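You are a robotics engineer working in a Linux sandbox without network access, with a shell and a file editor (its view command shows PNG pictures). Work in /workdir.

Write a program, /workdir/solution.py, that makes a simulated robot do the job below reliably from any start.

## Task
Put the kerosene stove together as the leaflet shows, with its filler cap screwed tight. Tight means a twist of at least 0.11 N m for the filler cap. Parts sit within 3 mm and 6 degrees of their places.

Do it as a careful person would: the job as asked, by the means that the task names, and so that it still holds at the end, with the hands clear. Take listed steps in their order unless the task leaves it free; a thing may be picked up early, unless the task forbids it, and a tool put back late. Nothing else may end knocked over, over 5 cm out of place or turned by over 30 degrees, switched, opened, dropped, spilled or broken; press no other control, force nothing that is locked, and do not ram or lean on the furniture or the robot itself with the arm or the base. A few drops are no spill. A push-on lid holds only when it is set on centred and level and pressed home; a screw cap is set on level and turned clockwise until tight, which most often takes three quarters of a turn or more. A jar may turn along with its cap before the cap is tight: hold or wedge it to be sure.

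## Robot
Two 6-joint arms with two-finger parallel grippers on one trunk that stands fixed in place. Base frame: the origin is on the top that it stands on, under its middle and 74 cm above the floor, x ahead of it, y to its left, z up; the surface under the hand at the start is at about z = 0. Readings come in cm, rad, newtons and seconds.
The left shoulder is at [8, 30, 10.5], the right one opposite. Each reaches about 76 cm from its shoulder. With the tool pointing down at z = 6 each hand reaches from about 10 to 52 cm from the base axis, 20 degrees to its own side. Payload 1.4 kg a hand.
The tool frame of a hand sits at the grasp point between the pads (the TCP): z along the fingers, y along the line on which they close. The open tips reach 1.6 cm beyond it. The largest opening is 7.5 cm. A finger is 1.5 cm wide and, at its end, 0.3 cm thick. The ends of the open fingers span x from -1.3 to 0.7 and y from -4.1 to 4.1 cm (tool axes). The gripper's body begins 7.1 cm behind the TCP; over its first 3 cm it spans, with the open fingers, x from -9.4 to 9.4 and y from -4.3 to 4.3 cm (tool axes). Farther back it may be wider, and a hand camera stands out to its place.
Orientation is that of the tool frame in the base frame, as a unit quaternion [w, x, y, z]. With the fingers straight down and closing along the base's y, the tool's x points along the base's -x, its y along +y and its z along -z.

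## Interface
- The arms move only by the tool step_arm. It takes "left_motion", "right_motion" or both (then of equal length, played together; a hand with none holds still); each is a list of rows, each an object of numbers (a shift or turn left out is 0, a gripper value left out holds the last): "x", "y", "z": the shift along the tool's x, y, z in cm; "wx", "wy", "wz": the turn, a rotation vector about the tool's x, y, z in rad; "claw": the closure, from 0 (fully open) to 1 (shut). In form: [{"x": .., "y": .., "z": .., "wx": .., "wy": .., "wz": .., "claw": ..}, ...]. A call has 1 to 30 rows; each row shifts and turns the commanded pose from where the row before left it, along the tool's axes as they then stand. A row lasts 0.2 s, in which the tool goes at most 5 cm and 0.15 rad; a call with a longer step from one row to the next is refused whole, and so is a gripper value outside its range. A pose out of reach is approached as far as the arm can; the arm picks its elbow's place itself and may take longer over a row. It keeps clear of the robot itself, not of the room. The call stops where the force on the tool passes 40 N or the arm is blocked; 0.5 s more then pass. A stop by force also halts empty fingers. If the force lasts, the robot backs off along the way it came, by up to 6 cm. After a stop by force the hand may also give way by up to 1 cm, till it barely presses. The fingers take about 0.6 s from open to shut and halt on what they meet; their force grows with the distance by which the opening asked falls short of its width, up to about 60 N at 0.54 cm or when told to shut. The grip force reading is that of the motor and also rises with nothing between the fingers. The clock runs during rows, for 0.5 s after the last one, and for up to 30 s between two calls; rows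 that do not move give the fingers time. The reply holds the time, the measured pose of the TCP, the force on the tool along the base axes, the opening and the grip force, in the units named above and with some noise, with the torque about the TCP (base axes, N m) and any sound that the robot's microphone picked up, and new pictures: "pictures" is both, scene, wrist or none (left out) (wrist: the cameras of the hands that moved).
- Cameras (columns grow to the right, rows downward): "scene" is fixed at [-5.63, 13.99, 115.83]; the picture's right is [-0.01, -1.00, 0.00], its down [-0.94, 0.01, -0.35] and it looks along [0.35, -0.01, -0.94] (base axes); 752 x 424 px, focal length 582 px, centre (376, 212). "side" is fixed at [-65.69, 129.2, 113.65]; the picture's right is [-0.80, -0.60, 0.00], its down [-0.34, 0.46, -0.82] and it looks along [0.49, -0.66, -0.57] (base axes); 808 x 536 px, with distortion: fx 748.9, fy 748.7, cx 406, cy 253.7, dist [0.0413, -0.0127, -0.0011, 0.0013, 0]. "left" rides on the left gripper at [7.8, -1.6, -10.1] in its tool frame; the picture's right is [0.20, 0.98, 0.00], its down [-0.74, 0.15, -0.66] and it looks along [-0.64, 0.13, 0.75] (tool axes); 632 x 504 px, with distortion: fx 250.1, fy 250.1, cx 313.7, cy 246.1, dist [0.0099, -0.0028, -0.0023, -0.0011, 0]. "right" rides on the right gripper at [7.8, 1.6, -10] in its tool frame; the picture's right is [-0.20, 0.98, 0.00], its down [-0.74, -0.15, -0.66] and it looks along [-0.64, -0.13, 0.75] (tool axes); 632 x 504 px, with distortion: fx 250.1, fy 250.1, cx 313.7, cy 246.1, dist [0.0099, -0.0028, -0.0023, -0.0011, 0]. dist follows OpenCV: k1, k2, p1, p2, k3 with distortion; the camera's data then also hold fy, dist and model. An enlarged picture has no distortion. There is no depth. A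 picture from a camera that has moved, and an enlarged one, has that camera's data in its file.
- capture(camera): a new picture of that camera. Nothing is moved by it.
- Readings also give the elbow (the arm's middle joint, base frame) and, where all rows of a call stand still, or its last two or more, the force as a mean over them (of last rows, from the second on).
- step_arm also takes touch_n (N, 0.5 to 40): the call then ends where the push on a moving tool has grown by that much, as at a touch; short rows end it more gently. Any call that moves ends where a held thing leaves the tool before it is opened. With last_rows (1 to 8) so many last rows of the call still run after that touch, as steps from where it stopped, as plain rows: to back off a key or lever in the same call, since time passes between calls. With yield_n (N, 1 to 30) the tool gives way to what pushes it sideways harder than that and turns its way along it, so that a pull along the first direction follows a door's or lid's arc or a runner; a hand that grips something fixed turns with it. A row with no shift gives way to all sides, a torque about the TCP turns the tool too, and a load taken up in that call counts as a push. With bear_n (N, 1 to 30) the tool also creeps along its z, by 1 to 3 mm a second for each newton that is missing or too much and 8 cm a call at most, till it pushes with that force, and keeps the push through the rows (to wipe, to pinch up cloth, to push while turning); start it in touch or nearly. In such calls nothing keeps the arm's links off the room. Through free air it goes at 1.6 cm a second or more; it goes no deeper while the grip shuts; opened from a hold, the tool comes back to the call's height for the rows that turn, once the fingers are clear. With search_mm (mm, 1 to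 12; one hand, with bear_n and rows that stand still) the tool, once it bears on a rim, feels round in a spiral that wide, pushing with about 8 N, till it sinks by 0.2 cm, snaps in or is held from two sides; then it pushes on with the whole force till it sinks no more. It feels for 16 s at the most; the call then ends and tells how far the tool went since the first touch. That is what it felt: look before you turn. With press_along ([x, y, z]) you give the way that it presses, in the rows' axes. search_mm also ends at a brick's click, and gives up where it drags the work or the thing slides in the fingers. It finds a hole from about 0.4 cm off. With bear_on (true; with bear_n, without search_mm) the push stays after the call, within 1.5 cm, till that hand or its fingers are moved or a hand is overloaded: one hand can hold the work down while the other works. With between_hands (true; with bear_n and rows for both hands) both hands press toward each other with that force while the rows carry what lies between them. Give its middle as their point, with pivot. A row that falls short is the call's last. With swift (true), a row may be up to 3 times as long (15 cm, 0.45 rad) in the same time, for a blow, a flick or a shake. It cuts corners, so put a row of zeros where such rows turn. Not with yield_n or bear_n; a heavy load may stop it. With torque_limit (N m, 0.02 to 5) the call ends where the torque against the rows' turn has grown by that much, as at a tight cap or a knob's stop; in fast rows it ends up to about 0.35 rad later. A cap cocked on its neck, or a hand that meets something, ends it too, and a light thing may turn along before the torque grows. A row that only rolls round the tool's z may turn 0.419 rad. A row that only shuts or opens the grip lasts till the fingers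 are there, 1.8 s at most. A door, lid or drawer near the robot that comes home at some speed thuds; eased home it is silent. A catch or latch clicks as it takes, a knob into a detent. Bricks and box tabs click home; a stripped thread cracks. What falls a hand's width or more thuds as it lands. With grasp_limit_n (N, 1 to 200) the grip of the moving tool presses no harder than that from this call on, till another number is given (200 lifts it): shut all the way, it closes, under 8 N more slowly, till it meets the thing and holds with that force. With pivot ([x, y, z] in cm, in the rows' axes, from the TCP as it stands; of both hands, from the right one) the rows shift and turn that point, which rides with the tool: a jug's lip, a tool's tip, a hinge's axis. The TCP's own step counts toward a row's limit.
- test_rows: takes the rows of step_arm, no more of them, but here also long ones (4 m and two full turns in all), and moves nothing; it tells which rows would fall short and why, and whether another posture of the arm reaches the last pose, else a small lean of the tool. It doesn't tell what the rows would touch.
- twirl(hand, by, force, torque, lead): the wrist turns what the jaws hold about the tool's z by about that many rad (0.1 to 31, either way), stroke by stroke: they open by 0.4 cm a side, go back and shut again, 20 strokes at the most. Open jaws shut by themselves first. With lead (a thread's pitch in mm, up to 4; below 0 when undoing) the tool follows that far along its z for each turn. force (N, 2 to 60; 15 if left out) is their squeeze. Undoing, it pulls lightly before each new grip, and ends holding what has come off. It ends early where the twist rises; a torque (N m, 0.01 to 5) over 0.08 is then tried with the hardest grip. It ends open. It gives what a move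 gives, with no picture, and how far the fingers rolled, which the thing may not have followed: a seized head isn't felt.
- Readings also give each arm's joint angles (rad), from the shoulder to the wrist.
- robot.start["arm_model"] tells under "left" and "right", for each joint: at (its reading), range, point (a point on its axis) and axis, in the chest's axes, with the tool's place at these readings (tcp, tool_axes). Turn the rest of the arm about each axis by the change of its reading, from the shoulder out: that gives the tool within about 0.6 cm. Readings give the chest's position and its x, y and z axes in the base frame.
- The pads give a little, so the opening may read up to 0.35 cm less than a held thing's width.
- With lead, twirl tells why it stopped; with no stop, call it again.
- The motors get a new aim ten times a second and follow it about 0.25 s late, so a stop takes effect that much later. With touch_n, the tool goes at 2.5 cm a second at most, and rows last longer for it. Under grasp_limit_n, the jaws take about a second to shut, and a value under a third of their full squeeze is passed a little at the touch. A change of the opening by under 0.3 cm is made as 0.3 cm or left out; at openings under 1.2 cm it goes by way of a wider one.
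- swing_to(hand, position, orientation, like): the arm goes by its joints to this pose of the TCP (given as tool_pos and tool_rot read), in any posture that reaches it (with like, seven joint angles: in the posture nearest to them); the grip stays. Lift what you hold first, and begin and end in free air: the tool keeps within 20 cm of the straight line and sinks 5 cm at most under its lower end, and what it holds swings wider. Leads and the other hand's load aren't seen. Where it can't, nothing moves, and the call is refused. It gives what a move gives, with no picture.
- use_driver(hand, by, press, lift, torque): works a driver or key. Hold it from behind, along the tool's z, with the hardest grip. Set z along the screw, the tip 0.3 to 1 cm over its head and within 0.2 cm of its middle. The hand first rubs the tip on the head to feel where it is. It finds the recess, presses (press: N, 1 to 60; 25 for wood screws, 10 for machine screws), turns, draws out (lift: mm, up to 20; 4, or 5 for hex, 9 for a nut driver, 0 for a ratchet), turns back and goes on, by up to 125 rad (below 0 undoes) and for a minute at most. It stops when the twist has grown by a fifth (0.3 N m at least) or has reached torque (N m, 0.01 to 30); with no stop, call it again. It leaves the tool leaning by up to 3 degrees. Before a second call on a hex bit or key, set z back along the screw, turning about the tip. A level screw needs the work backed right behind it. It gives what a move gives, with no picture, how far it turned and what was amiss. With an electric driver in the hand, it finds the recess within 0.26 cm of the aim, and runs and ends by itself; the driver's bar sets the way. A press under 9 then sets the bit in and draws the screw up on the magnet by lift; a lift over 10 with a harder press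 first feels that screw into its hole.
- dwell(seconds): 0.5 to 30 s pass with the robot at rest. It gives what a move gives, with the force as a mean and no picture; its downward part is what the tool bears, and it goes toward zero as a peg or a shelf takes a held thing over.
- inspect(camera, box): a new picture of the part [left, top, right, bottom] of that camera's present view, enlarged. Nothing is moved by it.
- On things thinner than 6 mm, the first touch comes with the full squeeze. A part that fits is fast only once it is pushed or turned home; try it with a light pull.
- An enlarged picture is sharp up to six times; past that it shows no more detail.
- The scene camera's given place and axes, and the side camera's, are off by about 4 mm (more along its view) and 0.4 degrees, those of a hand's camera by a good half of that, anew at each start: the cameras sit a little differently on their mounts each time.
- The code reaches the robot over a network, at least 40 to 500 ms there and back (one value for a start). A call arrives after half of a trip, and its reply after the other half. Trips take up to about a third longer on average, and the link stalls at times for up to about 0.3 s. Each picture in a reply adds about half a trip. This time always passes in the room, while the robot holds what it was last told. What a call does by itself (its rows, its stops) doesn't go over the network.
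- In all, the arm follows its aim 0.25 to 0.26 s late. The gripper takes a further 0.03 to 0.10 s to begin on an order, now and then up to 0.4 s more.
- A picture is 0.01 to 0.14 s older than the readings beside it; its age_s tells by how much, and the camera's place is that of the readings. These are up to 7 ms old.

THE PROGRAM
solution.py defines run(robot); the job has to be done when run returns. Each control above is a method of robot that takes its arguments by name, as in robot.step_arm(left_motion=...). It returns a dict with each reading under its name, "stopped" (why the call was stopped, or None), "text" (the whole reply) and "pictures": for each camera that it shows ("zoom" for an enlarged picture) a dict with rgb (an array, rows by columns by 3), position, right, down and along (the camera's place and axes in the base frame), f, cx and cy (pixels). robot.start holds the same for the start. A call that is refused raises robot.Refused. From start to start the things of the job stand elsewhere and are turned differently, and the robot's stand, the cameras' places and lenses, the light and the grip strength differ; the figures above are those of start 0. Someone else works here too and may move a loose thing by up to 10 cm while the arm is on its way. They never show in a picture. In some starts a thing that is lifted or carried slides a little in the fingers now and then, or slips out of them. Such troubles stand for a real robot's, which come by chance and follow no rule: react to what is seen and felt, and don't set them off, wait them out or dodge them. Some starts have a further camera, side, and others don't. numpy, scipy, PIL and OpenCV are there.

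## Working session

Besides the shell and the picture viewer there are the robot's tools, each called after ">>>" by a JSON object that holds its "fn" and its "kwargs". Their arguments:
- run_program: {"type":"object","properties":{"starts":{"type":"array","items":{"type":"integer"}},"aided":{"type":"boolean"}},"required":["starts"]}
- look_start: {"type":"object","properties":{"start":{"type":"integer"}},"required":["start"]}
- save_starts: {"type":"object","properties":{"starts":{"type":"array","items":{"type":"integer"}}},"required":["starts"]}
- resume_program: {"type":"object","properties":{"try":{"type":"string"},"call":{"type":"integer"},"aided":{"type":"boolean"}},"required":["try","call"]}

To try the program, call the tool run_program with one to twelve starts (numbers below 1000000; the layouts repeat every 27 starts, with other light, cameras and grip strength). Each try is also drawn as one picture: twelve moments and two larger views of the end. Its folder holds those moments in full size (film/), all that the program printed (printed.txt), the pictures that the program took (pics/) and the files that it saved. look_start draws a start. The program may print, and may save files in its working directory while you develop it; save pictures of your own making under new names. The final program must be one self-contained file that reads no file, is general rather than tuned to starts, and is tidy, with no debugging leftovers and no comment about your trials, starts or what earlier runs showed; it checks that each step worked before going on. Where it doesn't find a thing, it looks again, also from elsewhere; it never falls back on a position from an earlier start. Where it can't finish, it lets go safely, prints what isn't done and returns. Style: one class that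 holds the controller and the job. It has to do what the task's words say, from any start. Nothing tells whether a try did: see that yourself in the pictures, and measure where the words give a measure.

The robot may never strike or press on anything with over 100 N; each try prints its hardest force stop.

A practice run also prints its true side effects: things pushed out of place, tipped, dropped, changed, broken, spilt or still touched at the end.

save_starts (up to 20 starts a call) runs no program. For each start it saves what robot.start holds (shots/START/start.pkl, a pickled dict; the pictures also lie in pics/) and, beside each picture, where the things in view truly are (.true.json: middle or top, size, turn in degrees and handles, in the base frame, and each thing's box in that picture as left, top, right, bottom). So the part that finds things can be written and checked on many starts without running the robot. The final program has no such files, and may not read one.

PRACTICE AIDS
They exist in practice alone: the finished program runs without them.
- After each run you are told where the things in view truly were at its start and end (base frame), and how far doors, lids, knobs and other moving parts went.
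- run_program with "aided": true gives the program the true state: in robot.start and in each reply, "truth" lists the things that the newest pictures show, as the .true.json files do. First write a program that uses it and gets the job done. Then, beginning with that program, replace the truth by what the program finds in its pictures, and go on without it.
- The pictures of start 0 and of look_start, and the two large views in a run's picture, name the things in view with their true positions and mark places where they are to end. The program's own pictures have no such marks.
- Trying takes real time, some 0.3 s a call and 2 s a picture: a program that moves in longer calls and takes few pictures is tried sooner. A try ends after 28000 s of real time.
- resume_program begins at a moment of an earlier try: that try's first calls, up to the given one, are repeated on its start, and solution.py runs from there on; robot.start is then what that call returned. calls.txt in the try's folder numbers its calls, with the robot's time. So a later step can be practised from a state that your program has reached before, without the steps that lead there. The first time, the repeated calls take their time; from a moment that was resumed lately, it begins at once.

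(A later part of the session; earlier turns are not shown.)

```bash
cd /workdir/w && wc -l src/*.py && cat src/e_job.py
```

```text
   751 src/a_base.py
   641 src/b_est.py
   154 src/c_motion.py
   249 src/d_plan.py
   469 src/e_job.py
  2264 total

    # ------------------------------------------------------------ looking

    def calibrate(self, arm):
        """Looks at the tank and at what stands around it from several sides to learn the arm's errors."""
        yaws = np.radians(np.arange(0, 360, 15))
        tools, costs = [], []
        for rank, landmark in enumerate((self.tank, self.plate, self.drum, self.wide, self.wick_rack)):
            if self.known(landmark) and landmark.parent is None:
                top = max(self.pose(member)[2, 3] + member.shape.height for member in self.family(landmark))
                for tilt, away in product((0.3, 0.5, 0.7, 0.9), (9, 14, 20)):
                    tools.append(shift(*self.pose(landmark)[:2, 3], top) @ turn(2, yaws) @ turn(1, np.pi - tilt) @ shift(1, 0, -away))
                    costs.append(self.strain(arm, tools[-1], (0, -4), FULL_OPENING) + 3 * np.sqrt(rank))
        postures, costs = self.posture(arm, np.vstack(tools)), np.hstack(costs)
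        sightings = 0
        for opening in (6.0, 4.0, 2.0) * 3:
            goal = postures[costs.argmin()]
            costs += 5 * np.exp(-length(np.nan_to_num(postures - goal)) ** 2 / 0.8)
            self.travel(arm, goal, opening)
            view = self.hand_view(arm)
            self.see_fingers(view, arm)
            sightings += bool(self.see_around(view, 0))
            if sightings == 3:
                self.note("errors", self.state[arm.errors] * 100, self.state[arm.foot.block] * 10, self.state[arm.camera.block] * 10)
                return
        raise Trouble(f"the {arm.side} hand's camera does not see the things")

    def survey(self, suspect=None):
        """Checks in the scene camera's picture that the loose things are where they were, and seeks the others.

        The suspect is a thing that a hand has missed; every third time, it is left to the hands to seek it.
        """
        view = self.scene_view()
        if self.table is None:
            self.learn_table(view)
        for thing in filter(self.known, self.loose):
            stands = thing.parent is None and not self.is_lying(thing)
            if thing is suspect:
                thing.failures += 1
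                if not (stands and thing.failures % 3 and self.see(view, thing, 0.5, 0.2, whole=True, extras=JOGGED[:2])):
                    self.lose(thing)
            elif stands and self.has_gone(view, thing):
                self.lose(thing)
        for thing in self.loose:
            if thing.base is None and (thing is not suspect or thing.failures % 3):
                self.find(view, thing)
                self.note("  find", thing.kind, self.known(thing) and to_step(self.pose(thing)))

    def stations(self, thing):
        """Places at which to look for a thing: around where it last was, or else first where the scene camera is blind."""
        room = self.free_room()[::10, ::10]
        places = np.insert(MAP_PLACES[::10, ::10][room > 1], 2, 0, 1)
        if thing.last.any():
            yield from [thing.last * (1, 1, 0.4)] * 3
            odds = np.exp(-length(places - thing.last) / 15)
        else:
            view = make_view(self.robot.start["pictures"]["scene"], self.scene)
            shown = in_picture(view, project(view, apply(inverse(self.pose(self.scene)), places)), 15) & ~self.hidden(view, places)
            odds = np.where(shown, 0.1, 1) * np.exp(-room[room > 1] / 15)
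        odds *= (places[:, 0] > -3) & (np.min([length(places - arm.stand[:3, 3]) for arm in self.arms], 0) < 62)
        nearness = np.exp(-(length(places - places[:, None]) / 15) ** 4)
        for _ in range(18):
            best = (nearness @ odds).argmax()
            odds *= 1 - 0.9 * nearness[best]
            yield places[best]

    def seek(self, thing):
        """Looks for a thing with the free hands' cameras; tells whether it was found.

        A lead that a view gives is followed up from other sides.
        """
        eyes = [self.pose(self.scene)[:3, 3]]
        for station in self.stations(thing):
            for _ in range(4):
                point = station if thing.lead is None else thing.lead
                arm = min(self.arms, key=lambda one: (bool(one.held), length(one.stand[:3, 3] - point)))
                with suppress(Trouble):
                    if not self.other(arm).held:
                        self.park(self.other(arm))
                    self.travel(arm, self.viewpoint(arm, point, 0.8 if thing.kind in RODS else 1.1, eyes[-3:]))
                    view = self.hand_view(arm)
                    self.see_around(view)
                    eyes.append(self.pose(arm.camera)[:3, 3])
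                    self.note("SEEK", thing.kind, point, eyes[-1] - point)
                    if self.find(view, thing):
                        return True
                if thing.lead is None:
                    break
            else:
                self.lose(thing)
        return False

    # ------------------------------------------------------------ handling parts

    def approach(self, arm, tool, opening):
        """Goes to a low pose by way of a high one, from which it checks that nothing below has been moved."""
        goal = self.posture(arm, tool)
        high = raised(self.pose(arm.foot), goal, 16 - tool[2, 3])
        if tool[2, 3] < 13 and not arm.shunned and self.gaps(arm, high[None], hand_balls(opening), [arm.body])[0] > 1:
            self.travel(arm, high, opening)
            view = self.hand_view(arm)
            for thing in self.near(view, 30):
                if self.has_gone(view, thing):
                    raise missing(thing)
        self.travel(arm, goal, opening)

    def sight(self, arm, thing):
        """Makes sure from close by where a part is."""
        view = self.hand_view(arm)
        holder_shows = self.see_holder(view, thing.parent)
        if not self.is_lying(thing):
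            seen = self.see(view, thing, 0.35, extras=ASKEW[:2] if thing.parent else JOGGED)
        elif thing.kind in RODS:
            seen = self.see_rod(view, thing)
        else:
            seen = self.see(view, thing, 0.35, extras=JOGGED) or not self.has_gone(view, thing)
        if not seen:
            raise missing(thing if holder_shows else self.root(thing))

    def take(self, job):
        """Looks at a part from above, grips it and lifts it clear."""
        arm, thing, grip = job.arm, job.thing, job.grip
        slack = (0.03, 0.03, 0.03, 0.1, 0.1, 0.12)
        rise = max(self.rise(thing, self.pose(thing), grip), self.is_lying(thing) and self.free_height(thing, self.pose(thing)))
        self.approach(arm, shift(z=rise) @ self.pose(thing) @ job.hold @ job.skew, grip.opening)
        self.sight(arm, thing)
        goal = self.pose(thing) @ job.hold @ job.skew
        if self.is_lying(thing):
            goals = np.array([goal @ shift(y=aside) for aside in (0, -0.3, 0.3)])
            gaps = self.clearance(moved_balls(goals, hand_balls(grip.opening)), [thing, arm.body], -3)
            goal = goals[np.minimum(gaps, 0.5).argmax()]
            self.settle(arm, arm.hand, shift(z=rise - 0.4) @ goal, slack)
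        try:
            self.glide(arm, [shift(z=rise - 0.8) @ goal, goal])
            self.settle(arm, arm.hand, goal, slack)
        except Stopped:
            if abs(self.miss(arm.hand, goal)[3:] / (0.35, 0.35, 0.6)).max() > 1:
                raise
        lift = self.free_height(thing, self.pose(thing))
        astray = to_step(self.pose(thing, arm.hand) @ job.hold @ job.skew)
        self.set_fingers(arm, 0)
        self.note("width", arm.opening, self.reply[arm.side + "_finger_force"], "astray", astray * 10)
        if not self.is_gripping(arm, grip):
            raise Trouble(f"the fingers missed the {thing.kind}", None if thing.parent else thing)
        doubts = ((0.04, 0.02, 0.06, 0.1, 0.05, 0.08) if grip.wall else (0.015, 0.03, 0.015, 0.2, 0.02, 0.2) if self.is_lying(thing)
                  else np.add((0.008, 0.015, 0.015, 0.06, 0.02, 0.06), length(to_step(job.skew)[:3]) * ASKEW[2]))
        self.put(thing, arm.hand, to_pose(astray * (0, 1, 0, 1, 0, 1)) @ inverse(job.hold), doubts)
        arm.held, arm.grip, thing.failures = thing, grip, 0
        self.lift(arm, lift + 0.5)
        self.note("lifted", lift, self.pose(thing)[2, 3], arm.opening)
        if not self.is_gripping(arm, grip):
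            if arm.opening > 0.05:
                self.lift(arm, -0.9)
            raise Trouble(f"the {thing.kind} slid through the fingers")

    def is_gripping(self, arm, grip):
        return abs(arm.opening - grip.width) < 0.5 and arm.opening > 0.05

    def see_holder(self, view, holder):
        """Whether a view shows a rack or the stove where it is expected; the bare table is always there."""
        if holder not in self.family(self.tank):
            self.see_around(view)
            return holder is None or any(self.see(view, holder, whole=whole, extras=JOGGED) for whole in (True, False))
        seen = [self.see(view, self.tank, 0.45, shown=0.08, extras=JOGGED[:2])]
        seen += [self.see(view, member, 0.45, shown=0.08) for member in self.family(self.tank)[1:]
                 if member.shape.radius > 2.5 or member.kind == "leg"]
        return any(seen) or self.see(view, self.tank, 0.45, shown=0.05, whole=True, extras=JOGGED)

    def above_seat(self, job, height, aside=(0, 0)):
        """The pose of a job's part at some height above its seat."""
        return shift(*aside, height) @ self.pose(job.seat.parent) @ job.target

    def aim(self, job, arm, zoom=1.0):
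        """Looks at the held part and at what it goes into; tells whether the latter shows."""
        view = self.hand_view(arm, self.above_seat(job, job.seat.depth + 1.5)[:3, 3], zoom)
        if not self.is_gripping(job.arm, job.arm.grip):
            raise Trouble(f"the {job.thing.kind} slipped out of the fingers")
        if job.thing.kind == "leg" and job.thing.last.any() and self.see_reversed(view, job.thing):
            raise Trouble("the leg is held upside down")
        seen = self.see_holder(view, job.seat.parent)
        if not self.see(view, job.thing, 0.3, extras=SLID):
            self.note("HELD NOT SEEN")
        return seen

    def watch(self, job):
        """Has the free hand look from the side at the held part and at what it goes into; tells whether the latter shows."""
        free, mouth = self.other(job.arm), self.above_seat(job, job.seat.depth + 0.3)[:3, 3]
        try:
            self.travel(free, self.viewpoint(free, mouth, 0.6, [self.pose(job.arm.camera)[:3, 3]], [job.thing]))
        except NoWay:
            return False
        self.note("WATCH", self.pose(free.camera)[:3, 3] - mouth)
        far = length(self.pose(free.camera)[:3, 3] - mouth)
        self.loosen(job.thing, SLID[1] / 2)
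        seen = self.aim(job, free, far / 18)
        if seen and job.thing.shape.radius < 2.5:
            self.aim(job, free, far / 7)
        self.park(free)
        return seen

    def height(self, job):
        """How far a job's part is above its seat."""
        return -self.miss(job.thing, self.above_seat(job, 0))[5]

    def wriggle(self, job, aside):
        """Pushes a part that has caught on a rim gently down and moves it round in a small circle."""
        middle = shift(*self.miss(job.thing, self.above_seat(job, 0, aside))[3:5]) @ self.pose(job.arm.hand)
        circle = [shift(*polar(0.25, angle)) @ middle for angle in np.arange(9) * np.pi / 4]
        self.glide(job.arm, [middle, *circle, middle], 0.03, free=False, push=2.5)

    def lower(self, job, aside, slack):
        """Lowers the lined-up part slowly and in stages; tells whether it went in all the way."""
        arm, thing, depth = job.arm, job.thing, job.seat.depth

        def sinks_to(height):
            loose = slack * (2.5, 2.5, 1, 0.6, 0.6, 0.4) if height > depth - 1.2 else slack
            self.nudge(arm, thing, self.above_seat(job, height, aside), loose, 0.05, free=False, push=WEIGHTS[thing.kind] * (height < -0.2))
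            self.note("dip" if height > depth - 1.2 else "down", self.miss(thing, self.above_seat(job, max(height, 0))) * 10, "F", self.reply[arm.side + "_force"])
            return self.height(job) < max(height, 0) + 0.42

        for stage in [*np.arange(depth - 0.8, -0.1, -0.9), -0.25]:
            if (stage > -0.2 and self.height(job) < stage) or sinks_to(stage):
                continue
            if thing.shape.radius > 2.5 or not depth:
                return False
            self.wriggle(job, aside)
            self.note("WRIGGLE", self.miss(thing, self.above_seat(job, max(stage, 0))) * 10, "F", self.reply[arm.side + "_force"])
            if not sinks_to(np.clip(self.height(job), -0.25, stage)):
                return False
        return True

    def set_in(self, job):
        """Carries the held part over its seat, lines it up and lowers it in."""
        arm, thing, depth = job.arm, job.thing, job.seat.depth

        def tool(height):
            return self.above_seat(job, height) @ self.pose(arm.hand, thing)

        lift = max(self.free_height(thing, self.above_seat(job, 0)), depth + 1.5)
        self.travel(arm, raised(self.pose(arm.foot), self.posture(arm, tool(depth + 1.5)), lift - depth - 1.5))
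        if not (self.aim(job, arm) or self.watch(job)):
            raise missing(self.root(job.seat.parent))
        if not np.isfinite(self.strain(arm, tool(0)[None], (0, depth + 0.5), arm.opening, [thing])):
            raise Trouble(f"the {thing.kind} cannot be set in as it is held")
        self.glide(arm, [tool(max(lift - 1.5, depth + 1.2)), tool(depth + 0.5)])
        small, delicate = thing.shape.radius < 2.5, depth and (job.grip.rough or thing.kind == "support")
        fine = 0.07 if small else 0.1
        slack = np.array([0.015, 0.015, {"plate": 0.008, "support": 0.02}.get(thing.kind, 0.3), fine, fine, 0.25])
        sight = np.arctan2(*(tool(0) - self.pose(arm.camera))[1::-1, 3])
        for attempt, aside in enumerate([(0, 0)] * 4 + [polar(0.2, sight + k * np.pi / 2) for k in (2, 0, 1, 3)]):
            seen = self.aim(job, arm, 1 + small)
            if attempt in (2, 4) or (attempt == 1 and not seen) or (attempt < 2 and delicate):
                self.watch(job)
            self.settle(arm, thing, self.above_seat(job, depth + 0.4, aside), slack)
            if self.lower(job, aside, slack):
                return
            self.lift(arm, self.miss(thing, self.above_seat(job, depth + 0.6))[5])
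        raise Trouble(f"the {thing.kind} does not go in")

    def let_go(self, job):
        """Opens the fingers, draws back and checks that the part sits as it should."""
        arm, thing, seat = job.arm, job.thing, job.seat
        felt = -self.miss(thing, self.above_seat(job, 0))[5]
        self.set_fingers(arm, job.grip.release)
        arm.held = None
        self.put(thing, seat.parent, job.target, (0.02, 0.02, 0.02, 0.05, 0.05, 0.1) if seat.parent else ON_TABLE)
        self.lift(arm, self.rise(thing, self.pose(thing), job.grip))
        eyes = []
        for tolerance in (0.55, 0.55, 0.8):
            view = self.hand_view(arm)
            self.see_holder(view, seat.parent)
            seen = self.see(view, thing, 0.35, extras=ASKEW)
            self.note("seated", to_step(inverse(job.target) @ self.pose(thing, seat.parent)) * 10, "felt", felt * 10, seen)
            if not seat.parent or (seen and self.sits(thing, job.target, tolerance)):
                return
            eyes.append(self.pose(arm.camera)[:3, 3])
            with suppress(NoWay):
                self.travel(arm, self.viewpoint(arm, apply(self.pose(thing), (0, 0, thing.shape.height / 2)), 0.6, eyes, [thing]))
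        raise Trouble(f"the {thing.kind} does not sit in its place", None if seen else thing)

    def screw(self, job):
        """Turns the cap clockwise, stroke by stroke, until it resists three times running."""
        arm, cap, grip = job.arm, self.cap, job.grip
        height = CAP_LOOSE

        def tool(yaw, rise=0.0):
            return self.pose(self.tank) @ shift(*FILLER, height + rise) @ turn(2, yaw) @ grip.pose

        def yaw_now(near):
            across = self.pose(arm.hand, self.tank)[:2, 1]
            return near + (np.arctan2(-across[0], across[1]) - near + np.pi) % (2 * np.pi) - np.pi

        across = grip.pose[:2, 1]
        grip = Record(**{**vars(grip), "pose": turn(2, -np.arctan2(-across[0], across[1])) @ grip.pose})
        start = yaw_now(0)
        offsets = np.radians(np.arange(0, 181, 10))
        usable = [np.cumprod(self.strain(arm, tool(start + sign * offsets), (0,), grip.release, [cap]) < 8).sum()
                  for sign in (-1, 1)]
        low = start - offsets[max(usable[0] - 1, 1)]
        high = min(start + offsets[max(usable[1] - 1, 0)], low + np.pi)
        self.note("stroke", np.degrees([low, start, high]))
        turned, stops = 0.0, []
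        while turned < 25:
            while start > low + 0.15:
                try:
                    self.glide(arm, [tool(yaw, -0.15) for yaw in np.linspace(start, low, int((start - low) / 0.3) + 2)[1:]],
                               0.5, free=False, push=WEIGHTS["cap"], torque_limit=0.2)
                    turned, start = turned + start - low, low
                except Stopped as stop:
                    if "torque" not in str(stop):
                        raise
                    turned, start = turned + start - yaw_now(start), yaw_now(start)
                    stops.append(turned)
                self.note("turn", turned, stops, "miss", self.miss(arm.hand, tool(start)) * 10, "F", self.reply[arm.side + "_force"], "T", self.reply[arm.side + "_wrist_torque"], arm.opening)
                if len(stops) > 2 and stops[-1] - stops[-3] < 0.3:
                    job.target = shift(*FILLER, CAP_TIGHT)
                    return
            self.set_fingers(arm, grip.release)
            arm.held = None
            self.put(cap, self.tank, shift(*FILLER, height), (0.03, 0.03, 0, 0.04, 0.04, 0.2))
            start = high
            self.glide(arm, [tool(yaw) for yaw in np.linspace(low, high, 12)[1:]], 0.85)
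            view = self.hand_view(arm)
            self.see(view, self.tank, extras=JOGGED[:2])
            self.see(view, cap)
            height = self.pose(cap, self.tank)[2, 3]
            self.note("cap", to_step(shift(*np.negative(FILLER)) @ self.pose(cap, self.tank)), to_step(self.pose(self.tank)))
            self.settle(arm, arm.hand, tool(high), (0.02, 0.02, 0.2, 0.08, 0.08, 0.12))
            self.set_fingers(arm, 0)
        raise Trouble("the cap does not get tight")

    def mount(self, things, seats):
        """Brings one of the things into one of the seats, or to a spot on the way there."""
        job = self.plan(things, seats)
        final = job.seat in seats
        self.note("=====", job.thing.kind, job.arm.side, job.cost, "tilt", job.grip.tilt, "w", job.grip.width, "t", self.reply["t"], "" if final else f"RELAY {job.target[:2, 3]}")
        for arm in self.arms:
            if arm is not job.arm:
                self.park(arm)
        if not job.arm.held:
            self.take(job)
        self.set_in(job)
        if job.thing is self.cap and final:
            self.screw(job)
        self.let_go(job)
        if final:
            job.thing.seat = job.seat
        elif job.thing.kind in RODS and self.is_lying(job.thing):
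            self.lose(job.thing)
        for arm in self.arms:
            arm.shunned = []
        for thing in self.loose:
            thing.failures = 0

    def put_down(self, arm):
        """The last resort for a held part: lowers it as far as there is room and lets go of it."""
        stand, joints = self.pose(arm.foot), self.true_joints(arm)
        postures = np.array([raised(stand, joints, -depth) for depth in np.arange(0, 35, 0.3)])
        clear = np.cumprod(self.gaps(arm, postures, self.in_hand(arm, arm.opening + 1), [arm.body, arm.held]) > 0.2)
        with suppress(Trouble):
            self.move(arm, [self.readings_for(arm, postures[:max(clear.sum(), 1)])], 0.4, free=False)
        self.set_fingers(arm, arm.opening + 1)
        self.lose(arm.held)
        arm.held = None

    def withdraw(self, arm):
        """Takes an arm out of the way; one that holds a part stays over the table."""
        aside = np.r_[0.35 * PARKED[arm.side][0], TUCKED[1:]] if arm.held else PARKED[arm.side]
        for _ in range(3):
            with suppress(Trouble):
                self.lift(arm, 4)
            with suppress(Trouble):
                return self.travel(arm, aside + self.offsets(arm))

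    def recover(self, trouble):
        """Draws the arms back, keeping what they still hold, and looks where things are now."""
        for arm in self.arms:
            if self.is_parked(arm):
                continue
            self.hand_view(arm)
            arm.shunned.append(self.true_joints(arm))
            if arm.held and ("left the tool" in str(trouble) or not self.is_gripping(arm, arm.grip)):
                self.lose(arm.held)
                arm.held = None
            with suppress(Trouble):
                if not arm.held:
                    self.set_fingers(arm, arm.opening + 1.2)
                elif arm.held.failures < 4:
                    arm.held.failures += 1
                else:
                    self.put_down(arm)
            self.withdraw(arm)
        self.survey(trouble.suspect)

    # ------------------------------------------------------------ the job

    def leaflet_steps(self):
        """The leaflet's steps: the parts of each, and the seats that they go into."""
        middle = np.eye(4)
        return [([self.cap], [make_seat(self.tank, shift(*FILLER), NECK_TOP, CAP_LOOSE)]),
                (self.wicks, [make_seat(self.tank, shift(*at), BURNER_TOP, TANK_TOP) for at in WICK_HOLES]),
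                ([self.drum], [make_seat(self.tank, middle, 9.41, BURNER_FLOOR)]),
                ([self.wide], [make_seat(self.tank, middle, 9.38, BURNER_FLOOR)]),
                ([self.narrow], [make_seat(self.tank, middle, 9.64, BURNER_FLOOR)]),
                ([self.spreader], [make_seat(self.narrow, middle, 11.4, 10.35)]),
                (self.legs, [make_seat(self.tank, shift(*at), SOCKET_TOP, TANK_TOP) for at in SOCKETS]),
                ([self.plate], [make_seat(self.tank, middle, TANK_TOP + 14.9, TANK_TOP + 13.45)]),
                (self.supports, [make_seat(self.plate, slot, 1.26, 0.5) for slot in SLOTS])]

    def prepare(self):
        """Finds the things and learns the arms' errors."""
        for arm in self.arms:
            self.unfold(arm)
        self.survey()
        for arm in self.arms:
            with suppress(Trouble):
                self.calibrate(arm)
            self.park(arm)
        if not all(map(self.known, self.things)):
            self.survey()
        for thing in self.loose:
            if thing.base is None:
                self.seek(thing)

    def complete(self, parts, seats):
        """Carries out one of the leaflet's steps, and mends what goes wrong in it."""
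        for _ in range(2 * len(parts) + 9):
            for thing in map(self.root, [seats[0].parent, *parts]):
                if not self.known(thing) and not self.seek(thing):
                    raise Trouble(f"the {thing.kind} is nowhere to be seen")
            things = [part for part in parts if part.seat is None]
            if not things:
                return
            try:
                self.mount(things, self.free_seats(things[0]))
            except Trouble as trouble:
                self.note("TROUBLE", trouble)
                self.recover(trouble)
        raise Trouble(f"the {parts[0].kind} could not be put in place")

    def finish(self):
        """Puts down what is still held, parks the arms and tells what is not done."""
        for arm in self.arms:
            for _ in range(3):
                with suppress(Trouble):
                    if arm.held:
                        arm.shunned.append(self.true_joints(arm))
                        self.mount([arm.held], [])
            with suppress(Trouble):
                if arm.held:
                    self.put_down(arm)
            if not self.is_parked(arm):
                self.withdraw(arm)
        undone = [part.kind for parts, _ in self.steps for part in parts if part.seat is None]
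        print("Not in place: " + ", ".join(undone) if undone else "The stove is put together.")

    def build(self):
        try:
            self.prepare()
            for parts, seats in self.steps:
                self.complete(parts, seats)
        except Trouble as trouble:
            print(f"Stopped, as {trouble}.")
        finally:
            self.finish()


def run(robot):
    StoveBuilder(robot).build()
```

```bash
cd /workdir/w && sed -n 1,330p src/b_est.py
```

```text
# How each kind is sought: the levels of its outline, the angle over which that repeats, the room it needs.
SOUGHT = {"tank": ((6.07, 8.7), 0, 10), "plate": ((2.1, 0.5), 0, 8), "drum": ((7.8,), 0, 6.5),
          "wide sleeve": ((9.8,), 0, 4.5), "narrow sleeve": ((11.4,), 0, 2.2), "spreader": ((1.3,), 0, 2.5),
          "wick rack": ((2.4, 7.04), np.pi, 3), "leg rack": ((3.4, 14.27), np.pi, 2), "cap": ((1.46,), 0, 1),
          "support": ((3.45,), np.pi, 0.8)}
# How the things that can fall over come to lie, with their middle over the origin.
LYING = {kind: shift(z=height) @ turn(0, np.pi / 2) @ shift(z=-SHAPES[kind].height / 2)
         for kind, height in {"wick tube": 0.6, "leg": 0.7, "narrow sleeve": 2.82, "support": 0.56}.items()}
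# Marks along the rods, by which a fallen one is known: height, radius and hue (0 for steel or wick, 1 for brass).
RODS = {"leg": np.array([(z, 0.7, 0) for z in (0.25, *np.linspace(0.7, 13.1, 12))] + [(13.9, 0.35, 0), (14.35, 0.25, 0)]),
        "wick tube": np.array([(z, 0.6, 1) for z in np.linspace(0.3, 4.9, 7)] + [(5.85, 0.5, 0)])}
FALLEN = np.array([0.03, 0.03, 0.06, 0.4, 0.4, 0.1])
ON_TABLE = (0.002, 0.002, 0.03, 0.4, 0.4, 0.02)
# Growing doubts about a thing that was jogged, one that sits askew and one that slid in the fingers.
JOGGED = np.array([[0] * 6, [0.005, 0.005, 0.03, 0.25, 0.25, 0.05], [0.01, 0.01, 0.1, 0.8, 0.8, 0.1]])
ASKEW = np.array([[0] * 6, [0.04, 0.04, 0.04, 0.15, 0.15, 0.2], [0.12, 0.12, 0.12, 0.4, 0.4, 0.6]])
SLID = np.array([[0] * 6, [0.01, 0.06, 0.01, 0.25, 0.03, 0.25], [0.03, 0.2, 0.03, 0.7, 0.05, 0.7]])
MODEL_NOISE = np.diag([0.002] * 3 + [0.015] * 3) ** 2
TILTS = (-0.15, 0.05, 0.2, 0.35, 0.5, 0.65, 0.85)
MORE_TILTS = (-0.7, -0.5, -0.35, *TILTS, 0.75, 0.95)
STEEP = (-2.2, -1.85, -1.5, -1.25, -1.0, -0.8, -0.55, 0.85, 1.05, 1.2, 1.35, 1.55, 1.85, 2.15, 2.4)
# Usual value and doubt of the joints' offsets, scale errors, play and sag.
ARM_ERRORS = np.array([(0, 0.015)] * 3 + [(0, 0.045)] * 3
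                      + [(scale, 0.006) for scale in (-0.002, 0.005, -0.004, -0.001, -0.007, 0)]
                      + [(0.0022, 0.001)] + [(0.001, 0.001)] * 5 + [(0.003, 0.005), (0.01, 0.007), (0.004, 0.01)])
MID_POSTURE = np.array([0, 0.4, 1.5, 1.0, 0, 0])
ARM_DRIFT = np.array([0.0015, 0.0015, 0.0015, 0.0025, 0.0025, 0.003])


def make_grips(kind, tips, width, opening, offsets=(0.0,), yaws=range(0, 360, 15), tilts=TILTS, cost=0.0,
               swivels=(), cants=(), short=0.0):
    """Ways to take a standing thing: the fingertips' height, the width held and the opening before.

    The fingers close on a line at an offset from the thing's axis.  Each grip can be had at several yaws.
    A small thing may be taken askew, as the fingers turn it while they close: swivelled about its axis, or canted.
    Steeply tilted grips that stop short of the axis also reach a thing that lies on the table.
    """
    wall, yaws, balls, grips = width < 1, np.radians(yaws), hand_balls(opening), []
    for offset, tilt in product(offsets, tilts):
        pad = shift(-short * np.sign(tilt), offset, tips + 0.9 * np.cos(tilt) + 0.7 * abs(np.sin(tilt)))
        pose = pad @ turn(1, np.pi - tilt) @ shift(0.5 * wall, 0, -0.7)
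        angles = np.array(list(product(*([0, *some, *np.negative(some)] for some in (swivels, cants)))))
        hinge = shift(z=0.7 + 0.6 * tips * (tilts is not STEEP))
        skews = inverse(pose) @ turn(2, angles[:, 0]) @ pose @ hinge @ turn(0, angles[:, 1]) @ inverse(hinge)
        gaps = np.array([[(distance_to(SHAPES[kind], apply(turn(2, yaw) @ pose @ skew, balls[:, :3])) - balls[:, 3]).min()
                          for yaw in yaws] for skew in skews])
        if gaps.max() > 0.1:
            costs = np.where(gaps > 0.1, cost + min(abs(tilt - 0.2), 0.7) + 7 * abs(angles).sum(1)[:, None], np.inf)
            grips.append(Record(pose=pose, yaws=yaws, skews=skews, costs=costs, tilt=tilt, wall=wall, width=width,
                                rough=tilts is STEEP, opening=opening, release=min(1.1 * width + 0.9, FULL_OPENING)))
    return grips


GRIPS = {
    "cap": make_grips("cap", 0.3, 3.1, 5.0, tilts=(0, 0.15, 0.3, 0.45, 0.6)),
    "wick tube": make_grips("wick tube", 3.9, 1.2, 2.6),
    "drum": make_grips("drum", 5.8, 0.3, 2.4, (7.66, -7.66)),
    "wide sleeve": make_grips("wide sleeve", 8.0, 0.3, 2.2, (5.78, -5.78)),
    "narrow sleeve": make_grips("narrow sleeve", 9.4, 5.64, 7.4)
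    + make_grips("narrow sleeve", 9.9, 0.3, 2.0, (2.67, -2.67), cost=2),
    "spreader": make_grips("spreader", 1.6, 1.58, 3.4),
    "leg": make_grips("leg", 10.6, 1.4, 3.0) + make_grips("leg", 7.5, 1.4, 3.0)
    + make_grips("leg", 11.8, 1.4, 3.0, tilts=(0.42, 0.58, 0.75, 1.0), cost=1),
    "plate": make_grips("plate", 0.12, 5.95, 7.5, (9.52,), (60, 180, 300))
    + make_grips("plate", 0.12, 5.95, 7.5, (-9.52,), (0, 120, 240))
    + make_grips("plate", 0.65, 0.3, 2.4, (12.35, -12.35), cost=4),
    "support": make_grips("support", 1.5, 1.12, 3.2, yaws=(0, 180), tilts=MORE_TILTS[3:], swivels=(0.25,))
    + make_grips("support", 2.2, 1.12, 3.0, yaws=(0, 180), tilts=MORE_TILTS, cost=1.5, swivels=(0.25,), cants=(0.16, 0.32))
    + make_grips("support", 2.0, 1.12, 4.2, yaws=(0, 180), tilts=MORE_TILTS, cost=1.5, swivels=(0.45, 0.65), cants=(0.2,))
    + make_grips("support", 1.8, 1.12, 3.8, yaws=(0, 180), tilts=MORE_TILTS, cost=4, swivels=(0.25,), cants=(0.45, 0.58))
    + make_grips("support", 2.0, 4.3, 6.2, yaws=(90, 270), tilts=MORE_TILTS, cost=1.5),
}
# Further grips for things that have fallen.
RESCUE_GRIPS = {
    "cap": make_grips("cap", 0.4, 3.1, 4.2, tilts=MORE_TILTS, cost=2, cants=(0.25,)),
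    "wick tube": sum((make_grips("wick tube", tips, 1.2, 2.6, tilts=STEEP, short=0.5) for tips in (0.4, 2.2, 3.7)), []),
    "narrow sleeve": sum((make_grips("narrow sleeve", tips, 5.64, 7.4, tilts=STEEP) for tips in (1.5, 5.0, 8.5)), []),
    "spreader": make_grips("spreader", 1.7, 1.58, 2.8, tilts=MORE_TILTS, cost=2, cants=(0.2,)),
    "leg": sum((make_grips("leg", tips, 1.4, 2.8, tilts=STEEP, short=0.45) for tips in (1.0, 4.5, 7.5, 11.0)), []),
    "support": make_grips("support", 1.6, 4.3, 6.0, yaws=(90, 270), tilts=STEEP, swivels=(0.25,), cants=(0.25,), short=0.55),
}
# The turns after which a thing that is not round fits its place again.
SYMMETRY = {"plate": 2 * np.pi / 3, "support": np.pi}


def make_seat(parent, place, mouth=0.0, floor=0.0):
    """A place for a part in the axes of a parent; onward is the cost of getting on from there, if it is a stop on the way."""
    return Record(parent=parent, pose=place @ shift(z=floor), depth=mouth - floor, onward=0.0)


class Trouble(Exception):
    """A step that did not work; the suspect is a thing that may not be where it is thought to be."""

    def __init__(self, message, suspect=None):
        super().__init__(message)
        self.suspect = suspect


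class Stopped(Trouble):
    """A move that the robot ended early."""


class NoWay(Trouble):
    """A move for which no plan is found."""


def missing(thing):
    return Trouble(f"the {thing.kind} is not where it was", thing)


class StoveBuilder:
    """Finds the parts, plans the grips and carries out the leaflet's steps."""

    def __init__(self, robot):
        self.robot = robot
        self.reply = robot.start
        self.state, self.spread = np.zeros(0), np.zeros((0, 0))
        self.things = []
        self.table = None
        self.random = np.random.default_rng(0)
        self.scene = self.new_thing("camera", None, camera_pose(robot.start["pictures"]["scene"]),
                                    (0.007, 0.007, 0.007, 0.4, 0.4, 0.9))
        self.trunk = self.new_thing("trunk", None, np.eye(4), np.zeros(6))
        self.arms = [self.new_arm(side) for side in SHOULDER]
        self.leaflet, self.tank, self.plate, self.drum, self.wide, self.narrow, self.spreader, self.cap = (
            self.new_thing(kind) for kind in
            ("leaflet", "tank", "plate", "drum", "wide sleeve", "narrow sleeve", "spreader", "cap"))
        self.wick_rack, self.leg_rack = self.new_thing("wick rack"), self.new_thing("leg rack")
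        self.wicks = [self.new_thing("wick tube", self.wick_rack, shift(*at, RACK_FLOOR), (0.02, 0.02, 0, 0.04, 0.04, 0.02))
                      for at in WICK_RACK_HOLES]
        self.legs = [self.new_thing("leg", self.leg_rack, shift(*at, RACK_FLOOR), (0.015, 0.015, 0, 0.04, 0.04, 0.02))
                     for at in LEG_RACK_HOLES]
        self.supports = [self.new_thing("support") for _ in SLOTS]
        self.wall = self.new_thing("wall", self.leaflet, np.eye(4))
        self.loose = [thing for thing in self.things if thing.kind in SOUGHT or thing.kind in LYING]
        self.steps = self.leaflet_steps()

    # ------------------------------------------------------------ what is where

    def new_block(self, doubts):
        """Adds unknowns with these standard deviations to the filter."""
        block_ = slice(len(self.state), len(self.state) + len(doubts))
        self.state = np.pad(self.state, (0, len(doubts)))
        self.spread = np.pad(self.spread, (0, len(doubts)))
        self.spread[block_, block_] = np.diag(np.square(doubts))
        return block_

    def new_thing(self, kind, parent=None, base=None, doubts=np.zeros(6)):
        thing = Record(kind=kind, shape=SHAPES.get(kind), parent=parent, base=base, block=self.new_block(doubts),
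                       arm=None, seat=None, last=np.zeros(3), lead=None, views=[], failures=0)
        self.things.append(thing)
        return thing

    def new_arm(self, side):
        """An arm's unknowns: its joints' errors, the place of its foot and that of its camera."""
        joints = read_joints(self.reply, side)
        arm = Record(side=side, stand=shift(*SHOULDER[side]), joints=joints, way=joints[None], play=np.zeros(6),
                     command=joints, in_step=False, bias=np.zeros(6), droop=np.zeros(6), friction=np.ones(6),
                     opening=self.reply[side + "_grip_width"], held=None, grip=None, shunned=[],
                     errors=self.new_block(ARM_ERRORS[:, 1]), drift=self.new_block(ARM_DRIFT))
        self.state[arm.errors] = ARM_ERRORS[:, 0]
        arm.foot = self.new_thing("foot", None, arm.stand, (0.006, 0.008, 0.001, 2, 2, 2))
        arm.hand = self.new_thing("hand", arm.foot, np.eye(4))
        arm.hand.arm = arm
        arm.body = self.new_thing("arm", None, np.eye(4))
        arm.body.shape = arm_shape(arm.stand, joints)
        mount = inverse(read_tool(self.reply, side)) @ camera_pose(self.reply["pictures"][side])
        arm.camera = self.new_thing("camera", arm.hand, mount, (0.003, 0.003, 0.003, 0.15, 0.15, 0.3))
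        self.measure(arm.hand, tool_pose(arm.stand, joints), (1, 1, 1, 0.25, 0.25, 0.25))
        return arm

    def other(self, arm):
        return self.arms[arm is self.arms[0]]

    def measure(self, thing, pose, doubts):
        """Takes in that a thing is at a pose, within doubts in the thing's axes."""
        now, slopes = self.frame(thing)
        slopes = adjoint(inverse(now)) @ slopes
        gain = np.linalg.solve(slopes @ self.spread @ slopes.T + np.diag(np.square(doubts)), slopes @ self.spread).T
        self.state += gain @ to_step(inverse(now) @ pose)
        self.spread -= gain @ slopes @ self.spread

    def put(self, thing, parent, base, doubts=np.zeros(6)):
        """Starts a thing's estimate anew, at a pose in the axes of its parent."""
        thing.parent, thing.base = parent, base
        self.state[thing.block] = self.spread[thing.block] = self.spread[:, thing.block] = 0
        self.spread[thing.block, thing.block] = self.doubt(thing, doubts)

    def doubt(self, thing, doubts):
        """Covariance of a thing's pose from doubts in its parent's axes; a held thing turns about the grasp point."""
        carry = inverse(thing.base)
        if thing.parent is None or not thing.parent.arm:
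            carry[:3, 3] = 0
        return adjoint(carry) @ np.diag(np.square(doubts)) @ adjoint(carry).T

    def loosen(self, thing, doubts):
        self.spread[thing.block, thing.block] += self.doubt(thing, doubts)

    def joint_errors(self, arm, joints, play):
        """Matrix that gives, from the filter's state, what the true joints differ from their readings."""
        errors = np.zeros((6, len(self.state)))
        errors[:, arm.drift] = np.eye(6)
        errors[:, arm.errors] = np.c_[np.eye(6), np.diag(joints - MID_POSTURE), np.diag(play),
                                      np.eye(6)[:, 1:4] * gravity_load(joints)]
        return errors

    def true_joints(self, arm):
        return arm.joints + self.joint_errors(arm, arm.joints, arm.play) @ self.state

    def frame(self, thing):
        """A thing's pose, and the small step in base axes that each unknown gives it."""
        if thing is None:
            return np.eye(4), np.zeros((6, len(self.state)))
        pose, slopes = self.frame(thing.parent)
        if thing.arm:
            arm, joints = thing.arm, self.true_joints(thing.arm)
            return tool_pose(pose, joints), slopes + joint_screws(pose, joints) @ self.joint_errors(arm, arm.joints, arm.play)
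        pose = pose @ thing.base @ to_pose(self.state[thing.block])
        slopes[:, thing.block] += adjoint(pose)
        return pose, slopes

    def pose(self, thing, within=None):
        """A thing's pose in base axes or in those of another thing."""
        if within is not None:
            return inverse(self.pose(within)) @ self.pose(thing)
        if thing is None:
            return np.eye(4)
        if thing.arm:
            return tool_pose(self.pose(thing.parent), self.true_joints(thing.arm))
        return self.pose(thing.parent) @ thing.base @ to_pose(self.state[thing.block])

    def known(self, thing):
        return thing is None or (thing.base is not None and self.known(thing.parent))

    def solid_things(self):
        return [thing for thing in self.things if thing.shape and self.known(thing)]

    def family(self, thing):
        """The thing and all that stands in it."""
        return [thing] + [member for child in self.things if child.parent is thing for member in self.family(child)]

    def root(self, thing):
        """The thing that carries this one and itself stands on the table or is held."""
        return self.root(thing.parent) if thing.parent in self.loose else thing

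    def lose(self, thing):
        """Forgets a thing's pose, but not the place near which it was."""
        if self.known(thing):
            thing.last = self.pose(thing)[:3, 3]
        thing.parent = thing.base = thing.seat = thing.lead = None
        thing.views = []

    def relative(self, view, thing):
        """A thing's pose in a view's camera axes, and how the unknowns move it in its own axes."""
        (camera, camera_slopes), (pose, slopes) = self.frame(view.camera), self.frame(thing)
        return inverse(camera) @ pose, adjoint(inverse(pose)) @ (slopes - camera_slopes)

    def hidden(self, view, points, ignored=None):
        """Which of these points in base axes the known things hide in a view."""
        eye, shown = self.pose(view.camera)[:3, 3], np.ones(len(points), bool)
        for thing in self.solid_things():
            if shown.any() and thing is not ignored and not (thing.kind == "arm" and view.camera is not self.scene):
                local = inverse(self.pose(thing))
                shown[shown] = ~hidden_by(thing.shape, apply(local, points[shown]), apply(local, eye))
        return ~shown

    def edges_in_view(self, view, thing, whole=False):
        """Edge points of a thing or of its whole family that nothing hides, in the thing's axes.

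        Also gives their share of the points that the thing does not hide itself.
        """
        camera, own = self.pose(view.camera), inverse(self.pose(thing))
        eye, points, tangents = camera[:3, 3], [], []
        for member in self.family(thing) if whole else [thing]:
            pose = self.pose(member)
            on_edge, along = outline(member.shape, apply(inverse(pose), eye))
            points.append(apply(pose, on_edge))
            tangents.append(along @ pose[:3, :3].T)
        points, tangents = np.vstack(points), np.vstack(tangents)
        ahead = apply(inverse(camera), points)
        facing = ~hidden_by(thing.shape, apply(own, points), apply(own, eye))
        keep = facing & in_picture(view, project(view, ahead)) & (ahead[:, 2] > 2)
        keep[keep] = ~self.hidden(view, points[keep], thing)
        return apply(own, points[keep]), tangents[keep] @ own[:3, :3].T, keep.sum() / max(facing.sum(), 1)

    def match(self, view, thing, whole=False, extra=np.zeros(6)):
        """Fits a thing to a view without changing the estimate; extra is further doubt about its pose."""
        points, tangents, shown = self.edges_in_view(view, thing, whole)
        if len(points) < 12:
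            return Record(share=0.0, surprise=0.0, shown=0.0)
        pose, slopes = self.relative(view, thing)
        spread = slopes @ self.spread @ slopes.T + MODEL_NOISE + self.doubt(thing, extra)
        fit = match_outline(view, pose, spread, points, tangents)
        fit.pose, fit.extra, fit.shown = pose @ to_pose(fit.step), extra, shown
        return fit

    def accept(self, view, thing, fit):
        """Takes a fit into the filter."""
        self.loosen(thing, fit.extra)
        before = self.state.copy()
        for _ in range(3):
            pose, slopes = self.relative(view, thing)
            spread = slopes @ self.spread @ slopes.T + MODEL_NOISE
            step = to_step(inverse(pose) @ fit.pose) + slopes @ (self.state - before)
            self.state = before + self.spread @ slopes.T @ np.linalg.solve(spread, step)
        gain = self.spread @ slopes.T
        self.spread = self.spread - gain @ np.linalg.solve(np.eye(6) + fit.information @ spread, fit.information) @ gain.T
        self.spread = (self.spread + self.spread.T) / 2

    def see(self, view, thing, least=0.4, shown=0.0, whole=False, extras=JOGGED[:1]):
        """Whether the thing shows where it is expected, within one of the extra doubts; if so, the estimate is improved."""
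        best = Record(merit=-1.0)
        for rank, extra in enumerate(extras):
            fit = self.match(view, thing, whole, extra)
            fit.merit = fit.share - 0.14 * rank - 0.006 * max(fit.surprise - 20, 0) if fit.shown > shown else 0.0
            fit.rank = rank
            best = max(best, fit, key=lambda one: one.merit)
            if best.merit > 0.66:
                break
        if best.shown > shown: self.note("  see", thing.kind, best.merit > least, f"share {best.share:.2f} shown {best.shown:.2f} sur {best.surprise:.0f} rank {best.rank}", best.step * 10)
        if best.merit > least:
            self.accept(view, thing, best)
        return best.merit > least

    def note(self, *words):
        print(f"[{self.robot.n if hasattr(type(self.robot), '_put') else ''}]", *[np.round(w, 2) if isinstance(w, (np.ndarray, float)) else w for w in words], flush=True)

    def hand_view(self, arm, point=None, zoom=1.0):
        """A picture from a hand's camera, which may be enlarged around a point in base axes."""
```

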